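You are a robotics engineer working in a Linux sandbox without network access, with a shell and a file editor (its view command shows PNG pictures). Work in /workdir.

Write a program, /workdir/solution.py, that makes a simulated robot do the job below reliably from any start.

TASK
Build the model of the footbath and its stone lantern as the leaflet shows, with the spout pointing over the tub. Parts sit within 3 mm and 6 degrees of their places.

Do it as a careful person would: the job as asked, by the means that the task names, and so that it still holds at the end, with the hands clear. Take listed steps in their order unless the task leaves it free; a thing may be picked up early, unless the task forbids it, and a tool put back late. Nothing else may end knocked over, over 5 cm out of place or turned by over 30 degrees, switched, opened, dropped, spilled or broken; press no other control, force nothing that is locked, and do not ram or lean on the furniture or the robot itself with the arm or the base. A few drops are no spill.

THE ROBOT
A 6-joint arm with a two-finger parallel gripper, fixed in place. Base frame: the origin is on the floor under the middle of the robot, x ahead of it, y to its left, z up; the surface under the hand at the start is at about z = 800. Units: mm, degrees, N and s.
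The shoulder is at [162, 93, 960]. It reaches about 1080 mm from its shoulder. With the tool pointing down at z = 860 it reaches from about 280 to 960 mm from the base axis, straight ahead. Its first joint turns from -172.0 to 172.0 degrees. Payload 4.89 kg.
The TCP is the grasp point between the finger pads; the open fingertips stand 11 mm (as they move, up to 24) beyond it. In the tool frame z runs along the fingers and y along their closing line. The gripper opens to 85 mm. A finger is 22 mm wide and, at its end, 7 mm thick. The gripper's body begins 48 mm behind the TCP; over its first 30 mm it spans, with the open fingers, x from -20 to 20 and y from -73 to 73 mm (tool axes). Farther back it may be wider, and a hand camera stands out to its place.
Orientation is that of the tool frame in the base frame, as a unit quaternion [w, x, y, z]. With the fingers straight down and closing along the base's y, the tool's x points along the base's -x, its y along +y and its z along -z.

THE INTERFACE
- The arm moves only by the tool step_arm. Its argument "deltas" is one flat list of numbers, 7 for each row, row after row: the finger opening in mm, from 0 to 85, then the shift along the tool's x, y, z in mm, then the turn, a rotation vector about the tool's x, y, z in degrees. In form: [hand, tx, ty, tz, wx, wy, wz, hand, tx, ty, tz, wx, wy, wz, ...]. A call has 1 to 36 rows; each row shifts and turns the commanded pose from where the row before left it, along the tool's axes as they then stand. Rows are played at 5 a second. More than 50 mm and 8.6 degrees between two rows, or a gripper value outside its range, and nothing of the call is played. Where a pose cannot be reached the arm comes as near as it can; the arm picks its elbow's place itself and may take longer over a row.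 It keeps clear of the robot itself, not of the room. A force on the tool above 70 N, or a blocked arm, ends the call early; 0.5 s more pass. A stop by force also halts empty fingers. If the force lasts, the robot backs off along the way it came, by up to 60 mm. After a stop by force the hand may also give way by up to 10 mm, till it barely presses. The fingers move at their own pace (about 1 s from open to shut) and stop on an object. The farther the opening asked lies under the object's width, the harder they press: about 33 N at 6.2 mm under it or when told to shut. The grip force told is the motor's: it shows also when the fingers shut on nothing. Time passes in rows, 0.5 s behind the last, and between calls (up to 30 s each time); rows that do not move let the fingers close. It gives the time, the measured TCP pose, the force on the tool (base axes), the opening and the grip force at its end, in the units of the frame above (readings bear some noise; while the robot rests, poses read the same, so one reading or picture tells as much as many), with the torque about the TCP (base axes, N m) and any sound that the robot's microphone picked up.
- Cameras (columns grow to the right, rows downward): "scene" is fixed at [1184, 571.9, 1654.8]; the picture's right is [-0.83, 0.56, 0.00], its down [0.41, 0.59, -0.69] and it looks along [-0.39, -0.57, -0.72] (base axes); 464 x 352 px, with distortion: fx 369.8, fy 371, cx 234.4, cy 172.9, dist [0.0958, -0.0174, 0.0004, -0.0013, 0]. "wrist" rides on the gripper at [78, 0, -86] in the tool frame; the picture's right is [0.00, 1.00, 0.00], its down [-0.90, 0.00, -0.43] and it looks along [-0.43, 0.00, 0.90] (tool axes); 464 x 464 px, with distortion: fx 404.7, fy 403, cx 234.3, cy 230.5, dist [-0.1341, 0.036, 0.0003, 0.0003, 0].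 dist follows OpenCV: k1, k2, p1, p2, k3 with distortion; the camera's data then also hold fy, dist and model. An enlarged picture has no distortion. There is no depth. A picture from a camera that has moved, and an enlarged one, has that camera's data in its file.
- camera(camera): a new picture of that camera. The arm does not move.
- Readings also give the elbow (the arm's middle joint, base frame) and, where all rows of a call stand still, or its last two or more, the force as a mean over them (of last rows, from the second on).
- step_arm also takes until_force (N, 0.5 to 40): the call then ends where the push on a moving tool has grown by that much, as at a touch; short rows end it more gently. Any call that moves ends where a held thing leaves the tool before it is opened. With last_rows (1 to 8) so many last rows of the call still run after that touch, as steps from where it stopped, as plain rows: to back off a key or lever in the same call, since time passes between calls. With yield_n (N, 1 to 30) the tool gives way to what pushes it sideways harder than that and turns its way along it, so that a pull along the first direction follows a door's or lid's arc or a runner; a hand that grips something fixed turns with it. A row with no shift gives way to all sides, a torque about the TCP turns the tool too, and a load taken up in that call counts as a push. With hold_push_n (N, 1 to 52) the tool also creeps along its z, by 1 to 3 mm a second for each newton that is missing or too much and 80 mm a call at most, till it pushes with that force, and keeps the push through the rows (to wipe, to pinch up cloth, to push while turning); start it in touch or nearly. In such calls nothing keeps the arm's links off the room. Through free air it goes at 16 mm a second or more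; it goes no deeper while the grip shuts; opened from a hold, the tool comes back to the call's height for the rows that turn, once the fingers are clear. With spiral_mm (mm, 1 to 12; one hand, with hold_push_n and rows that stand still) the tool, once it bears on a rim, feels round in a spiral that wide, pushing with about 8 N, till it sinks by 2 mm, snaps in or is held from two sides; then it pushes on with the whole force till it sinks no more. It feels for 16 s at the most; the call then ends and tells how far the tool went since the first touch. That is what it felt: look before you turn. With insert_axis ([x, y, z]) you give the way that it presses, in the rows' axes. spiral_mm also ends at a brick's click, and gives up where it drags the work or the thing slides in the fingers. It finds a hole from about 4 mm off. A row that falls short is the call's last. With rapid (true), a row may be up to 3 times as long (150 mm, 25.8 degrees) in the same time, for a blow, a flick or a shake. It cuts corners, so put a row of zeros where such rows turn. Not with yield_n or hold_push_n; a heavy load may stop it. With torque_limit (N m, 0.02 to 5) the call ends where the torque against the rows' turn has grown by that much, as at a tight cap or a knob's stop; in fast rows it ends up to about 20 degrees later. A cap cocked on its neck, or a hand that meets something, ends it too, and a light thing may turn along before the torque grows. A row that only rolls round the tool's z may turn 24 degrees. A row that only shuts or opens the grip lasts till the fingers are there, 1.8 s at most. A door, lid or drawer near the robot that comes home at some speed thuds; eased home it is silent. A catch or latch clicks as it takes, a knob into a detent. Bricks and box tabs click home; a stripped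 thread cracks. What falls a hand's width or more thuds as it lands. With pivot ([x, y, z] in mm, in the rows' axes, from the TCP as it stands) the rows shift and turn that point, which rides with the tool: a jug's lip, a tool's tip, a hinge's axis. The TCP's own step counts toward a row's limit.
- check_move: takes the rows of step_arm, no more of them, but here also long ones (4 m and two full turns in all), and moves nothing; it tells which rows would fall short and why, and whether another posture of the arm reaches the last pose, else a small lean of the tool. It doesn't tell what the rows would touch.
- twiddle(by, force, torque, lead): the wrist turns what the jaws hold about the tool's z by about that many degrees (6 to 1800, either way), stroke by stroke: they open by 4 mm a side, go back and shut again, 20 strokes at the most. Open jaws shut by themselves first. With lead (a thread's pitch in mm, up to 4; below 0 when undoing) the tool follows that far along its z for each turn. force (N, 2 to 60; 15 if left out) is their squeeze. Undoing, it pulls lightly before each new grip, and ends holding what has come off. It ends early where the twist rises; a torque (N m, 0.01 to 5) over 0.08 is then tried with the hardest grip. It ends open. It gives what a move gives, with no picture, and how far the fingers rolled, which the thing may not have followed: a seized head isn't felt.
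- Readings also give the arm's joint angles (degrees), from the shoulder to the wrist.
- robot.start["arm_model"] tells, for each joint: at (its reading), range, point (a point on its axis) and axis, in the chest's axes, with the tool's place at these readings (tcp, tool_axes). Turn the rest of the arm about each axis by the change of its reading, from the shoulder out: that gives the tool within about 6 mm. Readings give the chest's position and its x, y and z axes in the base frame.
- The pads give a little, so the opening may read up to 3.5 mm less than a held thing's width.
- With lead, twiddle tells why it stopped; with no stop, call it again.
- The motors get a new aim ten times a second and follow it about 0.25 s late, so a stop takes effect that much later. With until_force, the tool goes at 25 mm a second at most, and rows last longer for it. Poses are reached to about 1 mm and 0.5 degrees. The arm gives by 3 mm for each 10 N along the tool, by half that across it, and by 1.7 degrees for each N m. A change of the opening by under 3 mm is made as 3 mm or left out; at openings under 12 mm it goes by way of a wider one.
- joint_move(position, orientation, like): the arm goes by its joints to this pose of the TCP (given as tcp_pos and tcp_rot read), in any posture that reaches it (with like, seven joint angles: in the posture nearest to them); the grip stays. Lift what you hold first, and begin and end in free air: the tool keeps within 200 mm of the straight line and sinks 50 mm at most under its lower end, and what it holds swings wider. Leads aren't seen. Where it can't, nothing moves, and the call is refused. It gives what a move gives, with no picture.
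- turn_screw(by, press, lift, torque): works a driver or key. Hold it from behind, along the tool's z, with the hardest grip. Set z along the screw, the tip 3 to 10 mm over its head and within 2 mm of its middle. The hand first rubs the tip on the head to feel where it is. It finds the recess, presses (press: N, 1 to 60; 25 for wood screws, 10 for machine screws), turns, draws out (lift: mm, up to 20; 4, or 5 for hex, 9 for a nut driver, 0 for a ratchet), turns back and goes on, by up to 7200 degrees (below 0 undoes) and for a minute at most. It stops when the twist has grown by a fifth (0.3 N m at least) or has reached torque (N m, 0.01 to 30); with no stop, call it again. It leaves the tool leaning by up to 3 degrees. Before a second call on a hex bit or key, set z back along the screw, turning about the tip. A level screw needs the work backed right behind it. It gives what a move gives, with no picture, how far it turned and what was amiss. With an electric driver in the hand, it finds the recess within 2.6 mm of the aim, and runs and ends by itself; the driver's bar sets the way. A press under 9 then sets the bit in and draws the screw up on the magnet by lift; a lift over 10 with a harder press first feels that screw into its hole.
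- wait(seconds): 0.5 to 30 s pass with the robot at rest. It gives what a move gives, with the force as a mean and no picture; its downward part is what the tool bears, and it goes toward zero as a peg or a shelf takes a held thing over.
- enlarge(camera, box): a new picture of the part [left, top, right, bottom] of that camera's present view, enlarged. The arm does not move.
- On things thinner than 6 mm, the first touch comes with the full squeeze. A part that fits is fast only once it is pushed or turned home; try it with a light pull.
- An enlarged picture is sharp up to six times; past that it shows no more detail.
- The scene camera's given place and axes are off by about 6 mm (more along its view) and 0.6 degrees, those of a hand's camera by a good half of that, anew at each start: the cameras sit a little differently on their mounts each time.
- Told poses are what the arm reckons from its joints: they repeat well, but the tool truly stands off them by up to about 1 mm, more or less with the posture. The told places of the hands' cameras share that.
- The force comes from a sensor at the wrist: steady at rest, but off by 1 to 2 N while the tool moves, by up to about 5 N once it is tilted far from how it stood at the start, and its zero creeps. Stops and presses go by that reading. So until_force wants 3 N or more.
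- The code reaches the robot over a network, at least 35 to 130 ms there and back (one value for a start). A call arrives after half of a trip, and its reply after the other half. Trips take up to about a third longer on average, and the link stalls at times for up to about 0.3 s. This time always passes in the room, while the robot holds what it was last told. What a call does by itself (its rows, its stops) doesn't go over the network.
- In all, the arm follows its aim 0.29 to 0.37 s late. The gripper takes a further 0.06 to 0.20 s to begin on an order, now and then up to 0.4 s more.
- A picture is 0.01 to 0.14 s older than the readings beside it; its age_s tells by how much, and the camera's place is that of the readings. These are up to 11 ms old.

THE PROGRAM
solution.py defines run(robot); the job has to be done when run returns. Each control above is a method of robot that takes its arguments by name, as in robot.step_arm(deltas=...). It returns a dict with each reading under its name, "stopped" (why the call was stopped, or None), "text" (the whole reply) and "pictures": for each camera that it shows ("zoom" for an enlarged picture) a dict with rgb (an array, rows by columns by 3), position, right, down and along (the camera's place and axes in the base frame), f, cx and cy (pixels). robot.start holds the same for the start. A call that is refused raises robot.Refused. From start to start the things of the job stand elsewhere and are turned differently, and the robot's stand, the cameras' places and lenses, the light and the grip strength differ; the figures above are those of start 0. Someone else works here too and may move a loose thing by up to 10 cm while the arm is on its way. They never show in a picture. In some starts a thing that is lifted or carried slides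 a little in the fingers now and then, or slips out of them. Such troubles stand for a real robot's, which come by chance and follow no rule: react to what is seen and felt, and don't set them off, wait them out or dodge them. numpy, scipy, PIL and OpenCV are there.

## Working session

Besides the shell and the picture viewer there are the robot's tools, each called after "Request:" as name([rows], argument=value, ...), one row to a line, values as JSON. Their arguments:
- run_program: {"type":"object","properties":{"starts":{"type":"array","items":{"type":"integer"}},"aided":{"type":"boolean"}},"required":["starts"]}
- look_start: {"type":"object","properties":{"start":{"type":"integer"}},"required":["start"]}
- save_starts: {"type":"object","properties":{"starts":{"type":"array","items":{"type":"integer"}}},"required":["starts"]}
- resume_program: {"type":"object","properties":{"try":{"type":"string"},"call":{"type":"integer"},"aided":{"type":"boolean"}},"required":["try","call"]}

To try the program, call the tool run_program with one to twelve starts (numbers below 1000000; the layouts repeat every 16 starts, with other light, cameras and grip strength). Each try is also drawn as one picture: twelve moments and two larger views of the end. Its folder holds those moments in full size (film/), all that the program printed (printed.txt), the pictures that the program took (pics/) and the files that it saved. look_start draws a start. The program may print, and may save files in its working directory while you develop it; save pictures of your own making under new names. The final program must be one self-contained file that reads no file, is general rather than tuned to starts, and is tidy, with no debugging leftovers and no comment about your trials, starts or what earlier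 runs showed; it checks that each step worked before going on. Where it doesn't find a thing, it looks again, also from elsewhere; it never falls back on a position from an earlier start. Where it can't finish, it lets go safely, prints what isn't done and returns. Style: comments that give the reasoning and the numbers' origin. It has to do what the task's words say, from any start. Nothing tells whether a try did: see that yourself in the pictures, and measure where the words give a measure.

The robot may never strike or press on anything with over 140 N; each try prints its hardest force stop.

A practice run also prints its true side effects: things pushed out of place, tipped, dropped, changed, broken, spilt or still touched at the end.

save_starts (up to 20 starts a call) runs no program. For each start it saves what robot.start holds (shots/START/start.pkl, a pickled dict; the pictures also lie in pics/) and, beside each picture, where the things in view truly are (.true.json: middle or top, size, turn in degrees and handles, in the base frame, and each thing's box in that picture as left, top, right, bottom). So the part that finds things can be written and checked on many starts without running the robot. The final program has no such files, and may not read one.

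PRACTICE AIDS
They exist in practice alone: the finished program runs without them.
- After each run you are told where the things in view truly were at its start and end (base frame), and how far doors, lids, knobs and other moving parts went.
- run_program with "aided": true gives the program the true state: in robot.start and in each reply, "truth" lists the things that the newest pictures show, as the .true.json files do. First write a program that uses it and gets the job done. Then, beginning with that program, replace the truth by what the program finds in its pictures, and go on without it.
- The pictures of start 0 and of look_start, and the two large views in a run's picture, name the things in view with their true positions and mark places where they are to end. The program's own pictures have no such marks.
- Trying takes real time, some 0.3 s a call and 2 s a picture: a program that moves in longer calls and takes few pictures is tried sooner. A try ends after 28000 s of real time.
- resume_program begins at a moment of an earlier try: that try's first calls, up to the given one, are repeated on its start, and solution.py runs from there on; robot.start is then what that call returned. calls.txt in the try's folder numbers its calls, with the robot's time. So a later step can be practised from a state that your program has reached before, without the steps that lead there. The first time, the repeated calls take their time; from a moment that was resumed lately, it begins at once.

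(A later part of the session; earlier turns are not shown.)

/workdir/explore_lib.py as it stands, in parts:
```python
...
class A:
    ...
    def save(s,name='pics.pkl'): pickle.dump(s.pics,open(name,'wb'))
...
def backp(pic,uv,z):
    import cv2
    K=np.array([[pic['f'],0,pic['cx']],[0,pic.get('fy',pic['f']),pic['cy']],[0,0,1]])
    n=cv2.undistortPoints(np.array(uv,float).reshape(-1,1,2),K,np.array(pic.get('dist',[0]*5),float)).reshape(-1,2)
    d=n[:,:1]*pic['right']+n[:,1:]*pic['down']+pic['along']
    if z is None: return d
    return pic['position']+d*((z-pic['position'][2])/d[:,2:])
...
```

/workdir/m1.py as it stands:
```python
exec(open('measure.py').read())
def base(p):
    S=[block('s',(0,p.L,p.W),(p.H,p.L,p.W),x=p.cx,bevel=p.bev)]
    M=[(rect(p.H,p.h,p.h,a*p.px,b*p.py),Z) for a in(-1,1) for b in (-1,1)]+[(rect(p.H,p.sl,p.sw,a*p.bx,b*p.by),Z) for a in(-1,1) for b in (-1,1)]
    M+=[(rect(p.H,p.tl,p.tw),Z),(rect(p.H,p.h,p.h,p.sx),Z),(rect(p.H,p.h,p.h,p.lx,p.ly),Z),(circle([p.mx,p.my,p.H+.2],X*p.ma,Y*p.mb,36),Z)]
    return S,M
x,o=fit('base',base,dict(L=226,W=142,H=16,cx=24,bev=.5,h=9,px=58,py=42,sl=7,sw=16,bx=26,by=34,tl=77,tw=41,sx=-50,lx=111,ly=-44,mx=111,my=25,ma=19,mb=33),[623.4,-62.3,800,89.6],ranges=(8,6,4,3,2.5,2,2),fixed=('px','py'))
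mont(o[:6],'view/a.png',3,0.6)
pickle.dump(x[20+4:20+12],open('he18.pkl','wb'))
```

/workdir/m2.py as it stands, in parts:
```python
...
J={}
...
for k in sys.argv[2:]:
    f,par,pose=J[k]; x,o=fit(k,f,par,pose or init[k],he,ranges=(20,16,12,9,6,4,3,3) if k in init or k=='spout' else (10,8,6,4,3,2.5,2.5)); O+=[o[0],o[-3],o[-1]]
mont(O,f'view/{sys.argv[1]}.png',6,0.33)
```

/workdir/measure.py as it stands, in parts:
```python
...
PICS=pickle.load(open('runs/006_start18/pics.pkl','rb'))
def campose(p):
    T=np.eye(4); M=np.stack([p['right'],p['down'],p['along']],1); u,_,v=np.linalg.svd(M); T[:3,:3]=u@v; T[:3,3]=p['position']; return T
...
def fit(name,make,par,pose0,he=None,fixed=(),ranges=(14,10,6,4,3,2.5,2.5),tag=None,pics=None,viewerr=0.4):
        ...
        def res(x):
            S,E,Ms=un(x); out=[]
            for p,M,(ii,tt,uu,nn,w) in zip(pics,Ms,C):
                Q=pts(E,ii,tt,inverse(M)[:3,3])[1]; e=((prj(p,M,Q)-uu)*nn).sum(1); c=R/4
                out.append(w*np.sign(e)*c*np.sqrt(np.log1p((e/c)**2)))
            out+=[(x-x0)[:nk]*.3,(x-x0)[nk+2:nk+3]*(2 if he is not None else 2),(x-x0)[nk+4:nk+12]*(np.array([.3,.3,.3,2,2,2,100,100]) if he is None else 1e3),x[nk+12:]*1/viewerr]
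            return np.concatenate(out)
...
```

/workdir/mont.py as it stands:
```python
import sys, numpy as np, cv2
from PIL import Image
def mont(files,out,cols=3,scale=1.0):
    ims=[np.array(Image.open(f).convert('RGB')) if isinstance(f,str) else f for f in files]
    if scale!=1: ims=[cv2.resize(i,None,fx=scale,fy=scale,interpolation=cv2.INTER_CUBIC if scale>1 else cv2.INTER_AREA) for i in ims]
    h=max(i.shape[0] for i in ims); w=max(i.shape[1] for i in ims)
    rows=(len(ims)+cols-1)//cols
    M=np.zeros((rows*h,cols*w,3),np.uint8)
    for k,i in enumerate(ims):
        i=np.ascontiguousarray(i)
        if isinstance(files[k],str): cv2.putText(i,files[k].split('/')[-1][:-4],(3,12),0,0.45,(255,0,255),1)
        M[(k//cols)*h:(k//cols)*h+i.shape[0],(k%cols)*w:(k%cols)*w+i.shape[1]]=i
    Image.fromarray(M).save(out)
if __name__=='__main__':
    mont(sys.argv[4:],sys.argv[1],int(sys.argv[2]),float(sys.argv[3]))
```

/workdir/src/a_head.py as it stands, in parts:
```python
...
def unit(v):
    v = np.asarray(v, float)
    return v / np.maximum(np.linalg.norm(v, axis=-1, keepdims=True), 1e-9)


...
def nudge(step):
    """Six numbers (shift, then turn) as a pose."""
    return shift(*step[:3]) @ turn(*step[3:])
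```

View /workdir/view/a.png

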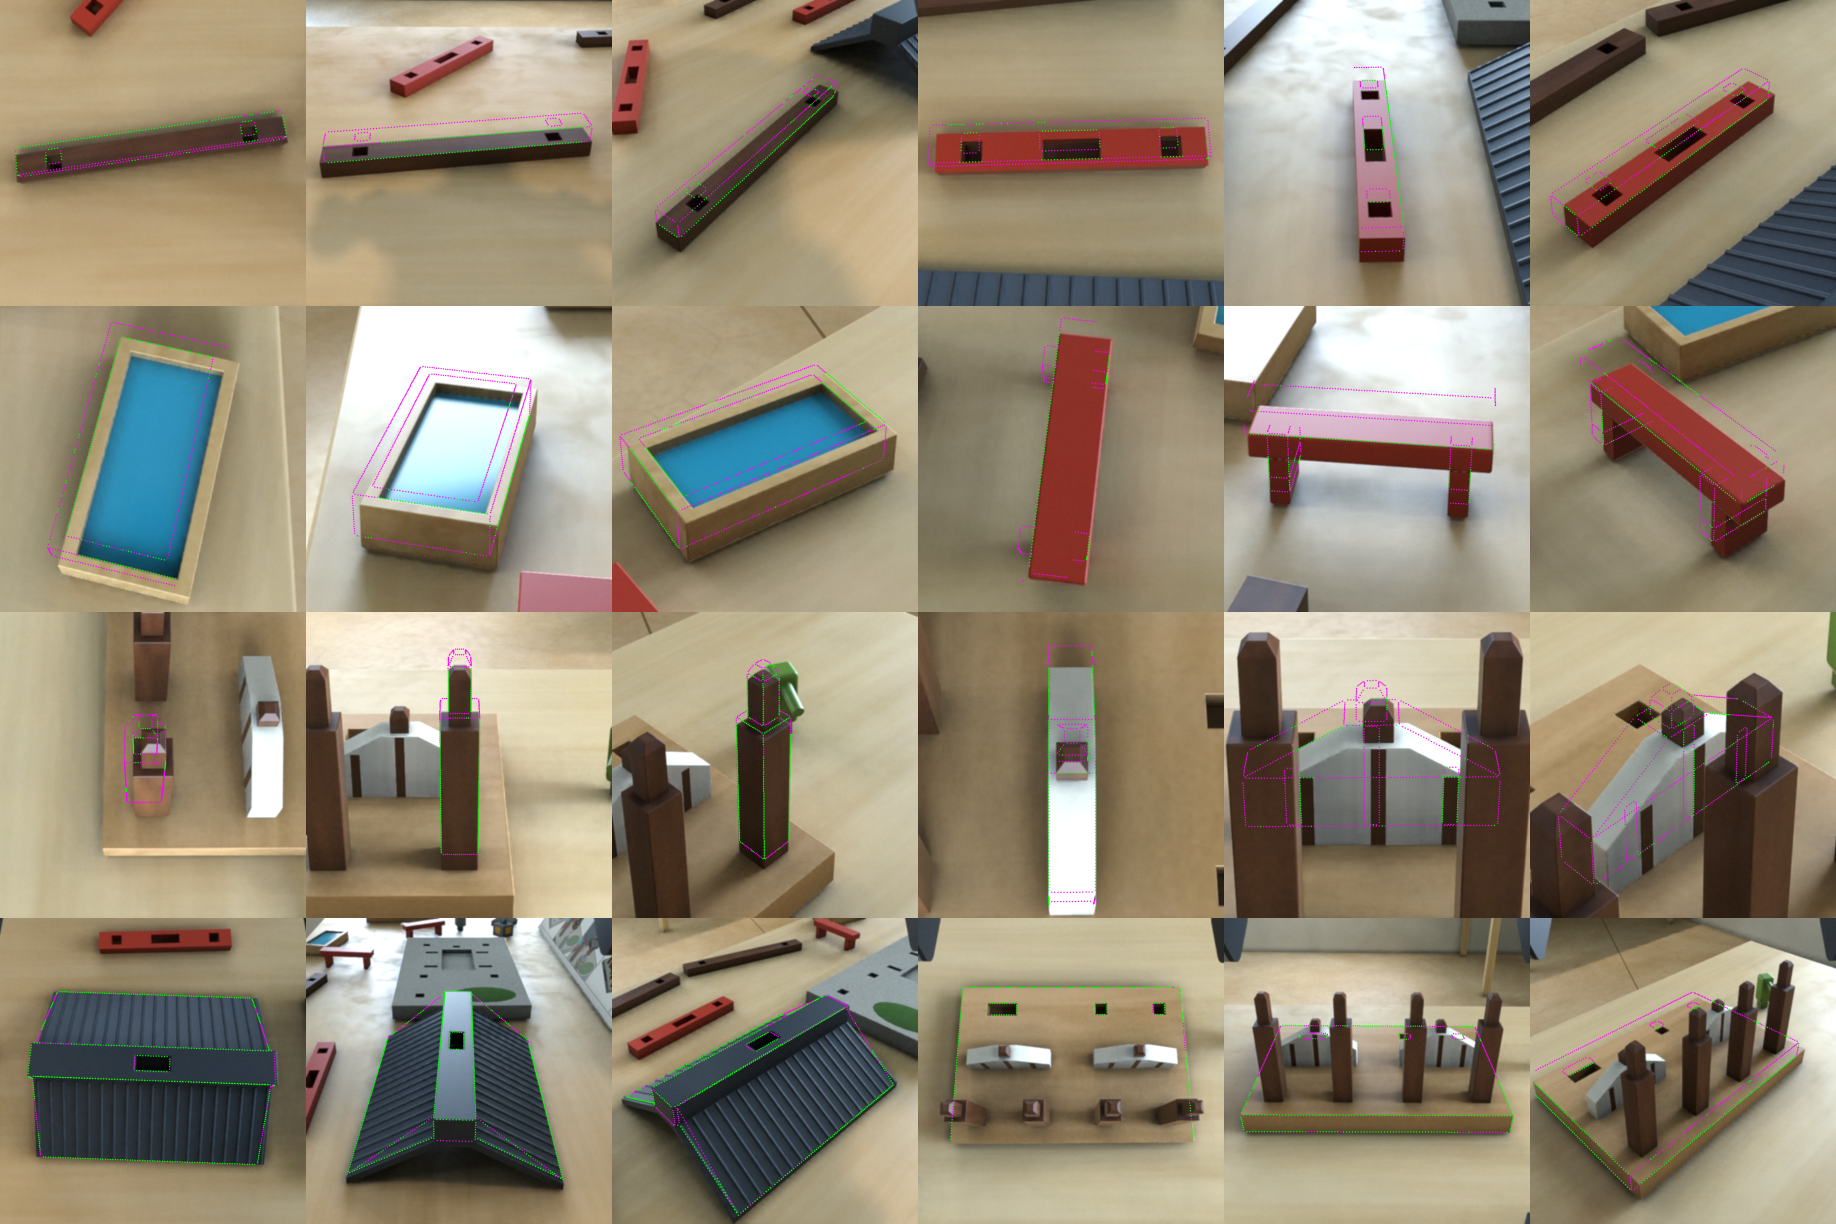

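View /workdir/view/b.png

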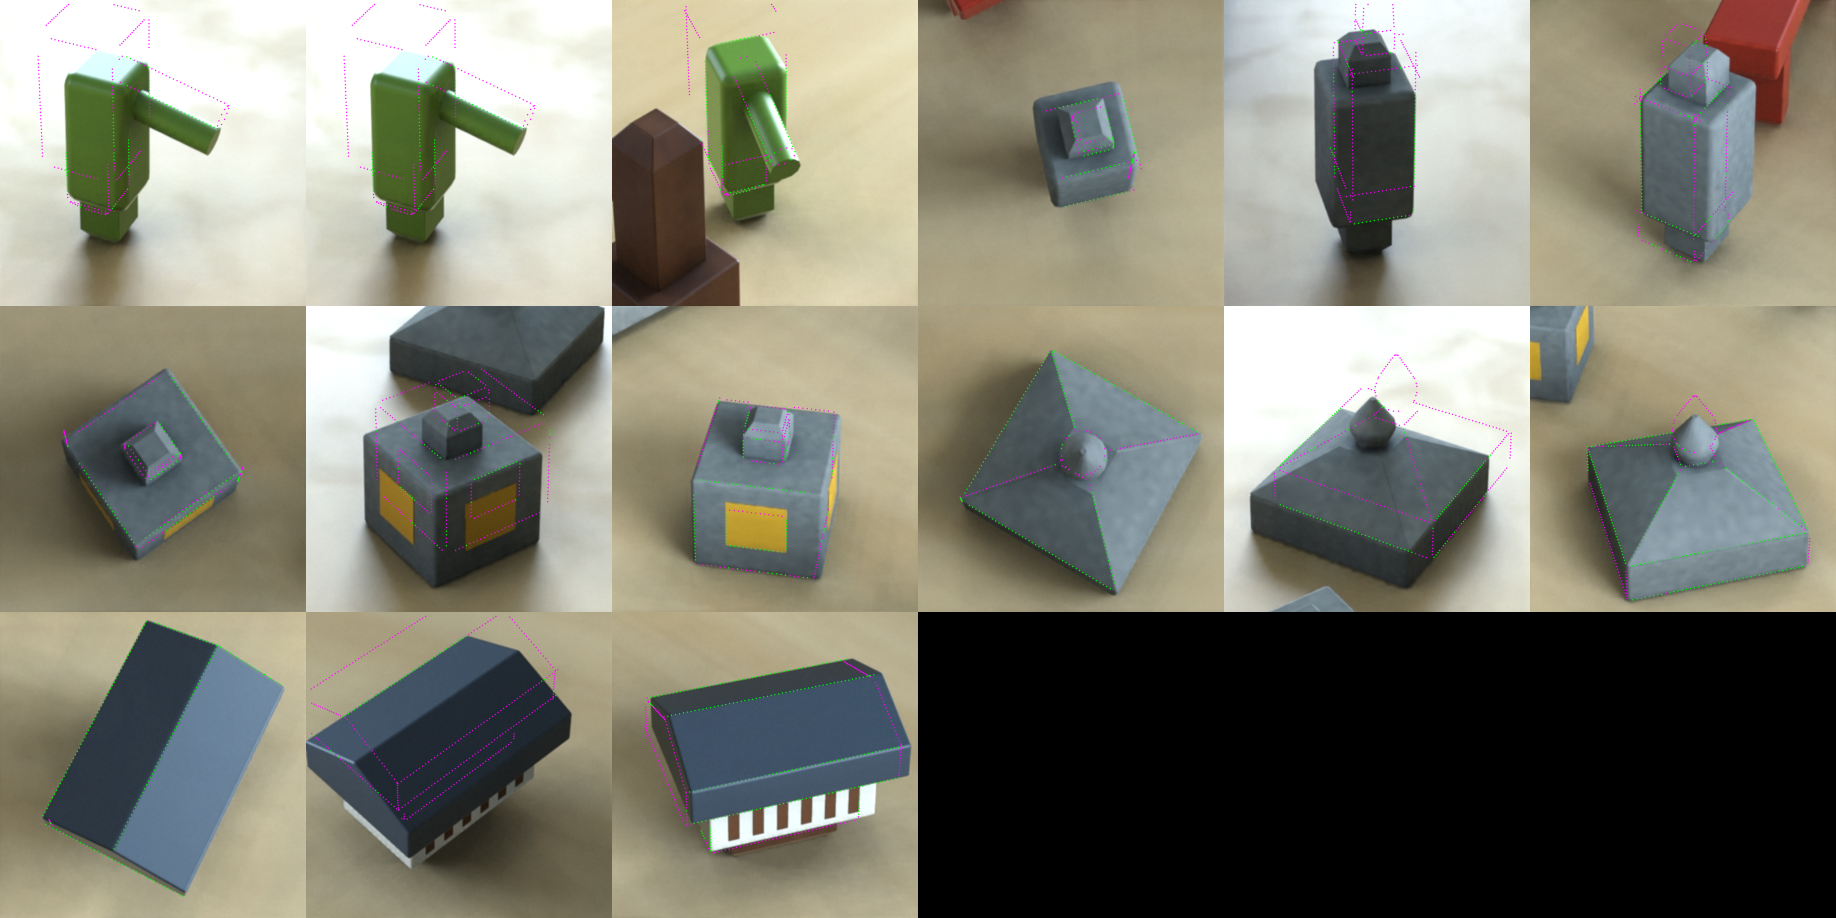

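```bash
cd /workdir; export OMP_NUM_THREADS=1 OPENBLAS_NUM_THREADS=1; python3 -c "
import pickle,numpy as np
pickle.dump(np.array([-0.058, -0.599, -2.228, -0.505, -0.007, -0.398,0,0]),open('he18.pkl','wb'))"
sed -i "s/else (10,8,6,4,3,2.5,2.5)); O+=\[o\[0\],o\[-3\],o\[-1\]\]/else (12,10,8,6,4,3,2.5,2.5)); O+=[o[-3],o[-1]]/; s/6,0.33)/6,0.33)/" m2.py
python3 m2.py a long short tub bench post gable roof rack & python3 m2.py b spout pillar fire cap vent; wait; python3 -c "
from PIL import Image; import numpy as np
Image.fromarray(np.vstack([np.array(Image.open(f'view/{k}.png')) for k in 'ab'])).save('view/c.png')"
```

```text
spout W=12.36 V=12.84 h=10.94 H=39.10 t=8.88 tt=5.72 ch=2.13 bev=0.19 z0=32.78 z1=28.82 x1=22.99 r=3.04 | pose [ 733.84 -536.6   799.23  154.67] rms 0.46
pillar bt=5.00 bch=0.31 b=8.94 h0=8.45 W=16.07 h=36.37 H=44.27 t=8.02 tt=4.69 ch=2.24 bev=1.80 | pose [ 614.8  -246.18  799.88  193.72] rms 0.45
fire W=24.12 h=15.25 H=22.06 t=8.06 tt=4.69 ch=2.31 bev=1.09 a=5.60 z0=0.91 z1=11.17 | pose [ 545.71 -221.89  802.59  125.17] rms 0.57
cap W=35.80 h=9.64 h2=18.68 t=6.32 bev=0.47 zc=21.42 r=4.73 H=35.05 | pose [ 535.21 -285.7   798.17   60.57] rms 0.39
vent tl=19.99 tw=7.68 h0=8.27 l=35.91 w=21.83 h1=21.04 h2=29.35 H=36.34 L=45.88 W=31.79 bev=0.55 | pose [ 537.1  -463.55  800.17  -26.48] rms 0.53
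long L=159.79 W=15.94 H=10.71 hx=8.71 hy=8.63 px=58.04 | pose [639.53 415.25 798.67  97.54] rms 0.32
short L=113.91 W=15.98 H=10.86 hx=8.62 hy=8.54 px=42.02 sx=24.34 sy=8.39 | pose [750.19 191.88 798.75  90.99] rms 0.22
tub L=75.67 W=39.96 H=15.52 l=66.97 w=31.05 c=3.00 ch=0.40 | pose [ 820.86 -159.97  799.92   76.86] rms 0.39
bench L=69.70 W=15.41 H=23.58 h=15.56 l=5.88 w=15.70 c=0.07 ch=0.30 bev=0.39 | pose [772.21 -80.14 799.68  -6.55] rms 0.47
post W=13.76 h=71.89 H=93.28 t=7.87 tt=3.87 ch=2.76 bev=0.27 | pose [ 669.94 -460.4   806.86   90.04] rms 0.34
gable L=65.08 W=12.12 h1=26.31 l=15.92 h=40.76 H=50.79 t=7.92 tt=3.90 ch=2.85 bev=0.16 sw=1.99 sx=19.04 sh=31.87 | pose [ 715.08 -435.56  806.84   89.92] rms 0.38
roof L=172.45 W=23.90 h=29.96 H=49.80 E=66.22 e=1.98 h2=34.03 l=166.99 sx=24.81 sy=10.52 | pose [635.07 204.1  801.65  87.52] rms 0.51
rack L=189.62 W=129.99 H=18.58 h=10.50 s=25.05 x1=-75.30 x2=-25.29 x3=59.81 y=-45.12 | pose [ 715.01 -385.43  798.24   90.02] rms 0.39
```

View /workdir/view/c.png

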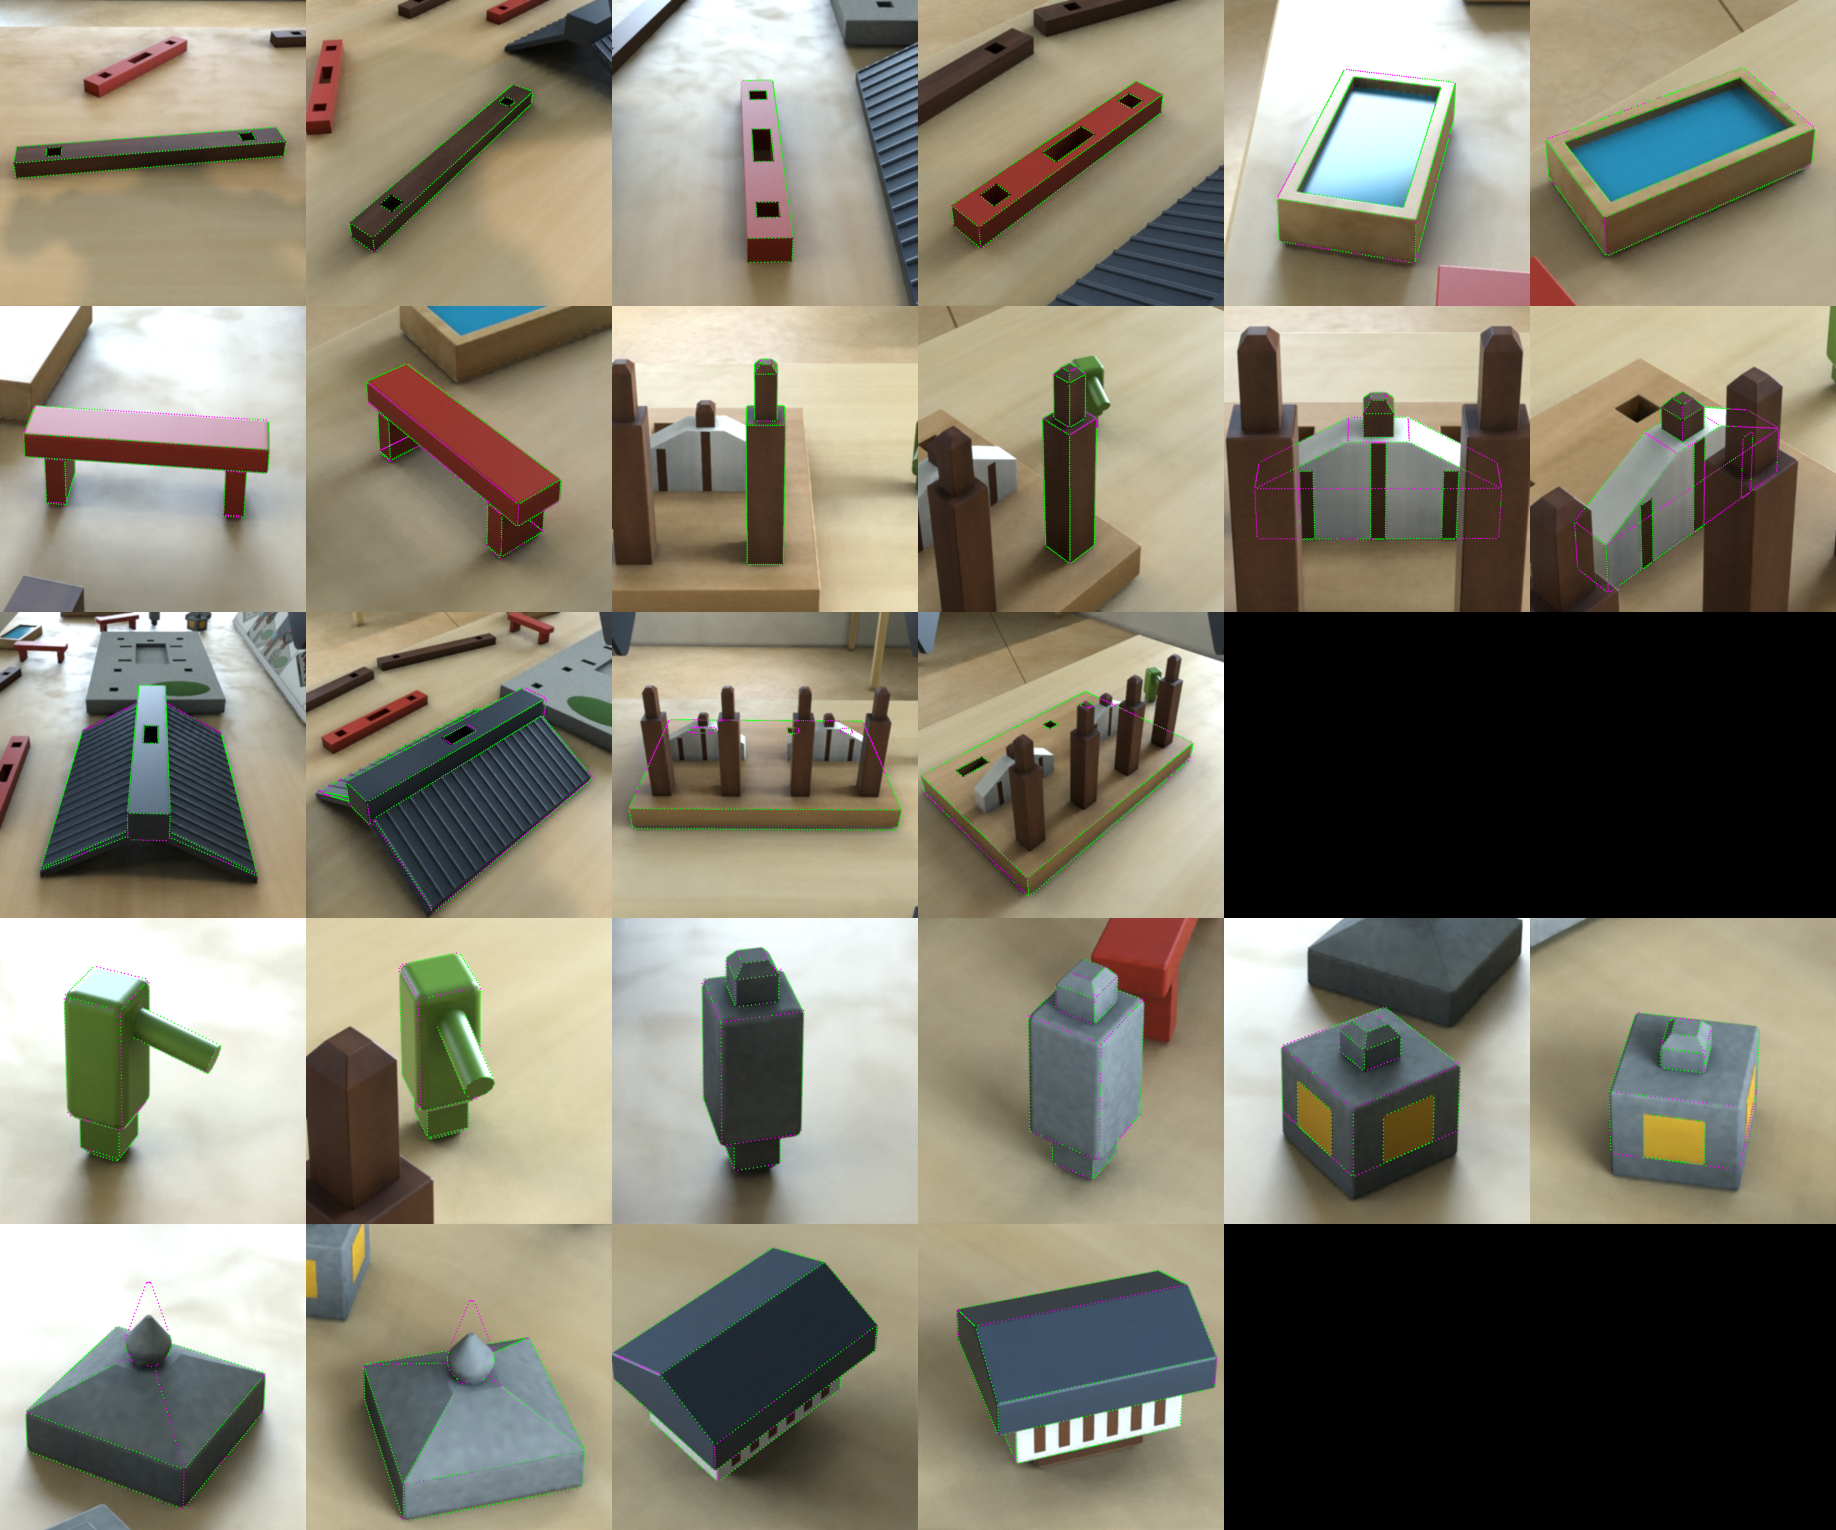

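```bash
cd /workdir; export OMP_NUM_THREADS=1 OPENBLAS_NUM_THREADS=1; 
sed -i "s/(2 if he is not None else 2)/(30 if he is not None else .5)/" measure.py
python3 - <<'EOF'
s=open('m2.py').read()
s=s.replace("O=[]\n","""O=[]
def upd(k,pose,**kw): J[k]=(J[k][0],{**J[k][1],**kw},pose)
z=798.9
upd('spout',[733.84,-536.6,z,154.7],W=14,V=14,h=10,H=40,t=9,tt=5.5,ch=2.5,bev=2,z0=33.1,z1=29.1,x1=26,r=3)
upd('pillar',[614.8,-246.18,z,193.7],bt=5.5,bch=2.5,b=9,h0=10,W=16,h=38,H=45.5,t=8,tt=4.6,ch=2.4,bev=1.5)
upd('fire',[545.7,-221.9,z,125.2],W=24,h=19,H=26,t=8,tt=4.6,ch=2.4,bev=1,a=5.5,z0=4.5,z1=15)
upd('cap',[535.2,-285.7,z,60.6],W=36,h=9,h2=18,t=8,bev=.5,zc=20.7,r=4.6,H=27.5)
upd('vent',[537.1,-463.55,z,-26.5],tl=24,tw=10,h0=10,l=36,w=22,h1=22.3,h2=30.6,H=37.6,L=46,W=32,bev=.6)
upd('bench',[772.2,-80.14,z,-6.55],h=17,w=16)
upd('roof',[635.07,204.1,z,87.5],h=33,H=52.6,E=66,e=4.5,h2=37,l=168,sx=24.8,sy=10.6)
upd('tub',[820.86,-159.97,z,76.86],l=67,w=31)
""").replace("(20,16,12,9,6,4,3,3) if k in init or k=='spout' else (12,10,8,6,4,3,2.5,2.5)","(8,6,4,3,3,3) if k in init or k=='spout' else (5,4,3,2.5,2.5)")
open('m2.py','w').write(s)
s=open('m1.py').read()
s=s.replace("H=16","H=18").replace("[623.4,-62.3,800,89.6]","[625.3,-62.3,798.8,90]").replace("L=226,W=142","L=230,W=144").replace("cx=24","cx=22").replace("pickle.dump","#")
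open('m1.py','w').write(s)
EOF
(python3 m1.py; python3 m2.py a tub bench roof) & python3 m2.py b spout pillar fire cap vent; wait
cat > m3.py <<'EOF'
exec(open('measure.py').read())
he=pickle.load(open('he18.pkl','rb'))
def ray(i,uv):
    p=dict(PICS[i]); T=campose(p)@nudge(he[:6]); p.update(position=T[:3,3],right=T[:3,0],down=T[:3,1],along=T[:3,2])
    return p['position'],unit(backp(p,[np.array(uv)/1.2],None)[0])
def tri(*rs):
    A=sum(np.eye(3)-np.outer(d,d) for o,d in rs); b=sum((np.eye(3)-np.outer(d,d))@o for o,d in rs); return np.linalg.solve(A,b).round(1)
def onz(r,z=800): return (r[0]+r[1]*(z-r[0][2])/r[1][2]).round(1)
print('top +y',tri(ray(101,(31,374)),ray(118,(1249-1114,372))))
print('bot +y',tri(ray(101,(86,65)),ray(118,(1446-1114,171))))
print('bot -y',tri(ray(101,(488,124)),ray(117,(782-557,161))))
print('foot',onz(ray(117,(963-557,160))),onz(ray(118,(1267-1114,173))))
print('top -y',onz(ray(117,(977-557,349)),1065))
EOF
python3 m3.py
```

```text
base L=229.55 W=143.83 H=15.46 cx=22.08 bev=-0.31 h=9.24 sl=6.45 sw=16.51 bx=26.01 by=34.01 tl=76.56 tw=40.94 sx=-49.95 lx=112.04 ly=-44.06 mx=110.28 my=26.06 ma=19.69 mb=33.54 | pose [625.67 -62.34 800.93  90.  ] rms 0.25
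he [-0.172, -0.235, -2.278, -0.51, -0.004, -0.41, -0.002, 0.003] [0.23 0.18 0.34]
tub L=75.67 W=39.95 H=16.52 l=66.97 w=31.05 c=3.00 ch=1.36 | pose [ 820.88 -159.95  798.9    76.86] rms 0.39
bench L=69.70 W=15.41 H=24.29 h=16.28 l=5.88 w=15.73 c=1.31 ch=1.03 bev=0.37 | pose [772.22 -80.15 798.9   -6.56] rms 0.46
roof L=173.32 W=23.92 h=33.89 H=52.41 E=65.76 e=5.48 h2=36.50 l=168.28 sx=23.60 sy=10.48 | pose [635.28 204.24 798.91  87.53] rms 0.42
spout W=12.48 V=12.76 h=10.62 H=39.19 t=8.88 tt=5.43 ch=2.27 bev=0.21 z0=32.93 z1=28.26 x1=26.09 r=3.04 | pose [ 733.87 -536.75  798.9   154.74] rms 0.49
pillar bt=5.50 bch=1.27 b=8.94 h0=9.41 W=16.07 h=37.33 H=45.23 t=8.02 tt=4.69 ch=2.24 bev=1.81 | pose [ 614.8  -246.18  798.9   193.72] rms 0.44
fire W=24.00 h=20.32 H=27.13 t=8.01 tt=4.67 ch=2.30 bev=0.98 a=5.58 z0=6.06 z1=16.28 | pose [ 545.67 -222.01  798.89  125.16] rms 0.55
cap W=35.86 h=8.98 h2=17.84 t=6.95 bev=0.62 zc=19.99 r=4.75 H=26.89 | pose [ 535.18 -285.71  798.89   60.58] rms 0.43
vent tl=26.05 tw=8.67 h0=9.99 l=35.87 w=21.81 h1=22.75 h2=31.04 H=38.02 L=45.82 W=31.75 bev=0.54 | pose [ 537.04 -463.57  798.9   -26.48] rms 0.53
top +y [ 330.   165.7 1063.4]
bot +y [478.1 168.7 803.2]
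bot -y [ 482.1 -251.7  801.7]
foot [ 292.  -253.8  800. ] [287.6 167.1 800. ]
top -y [ 333.2 -257.5 1065. ]
```

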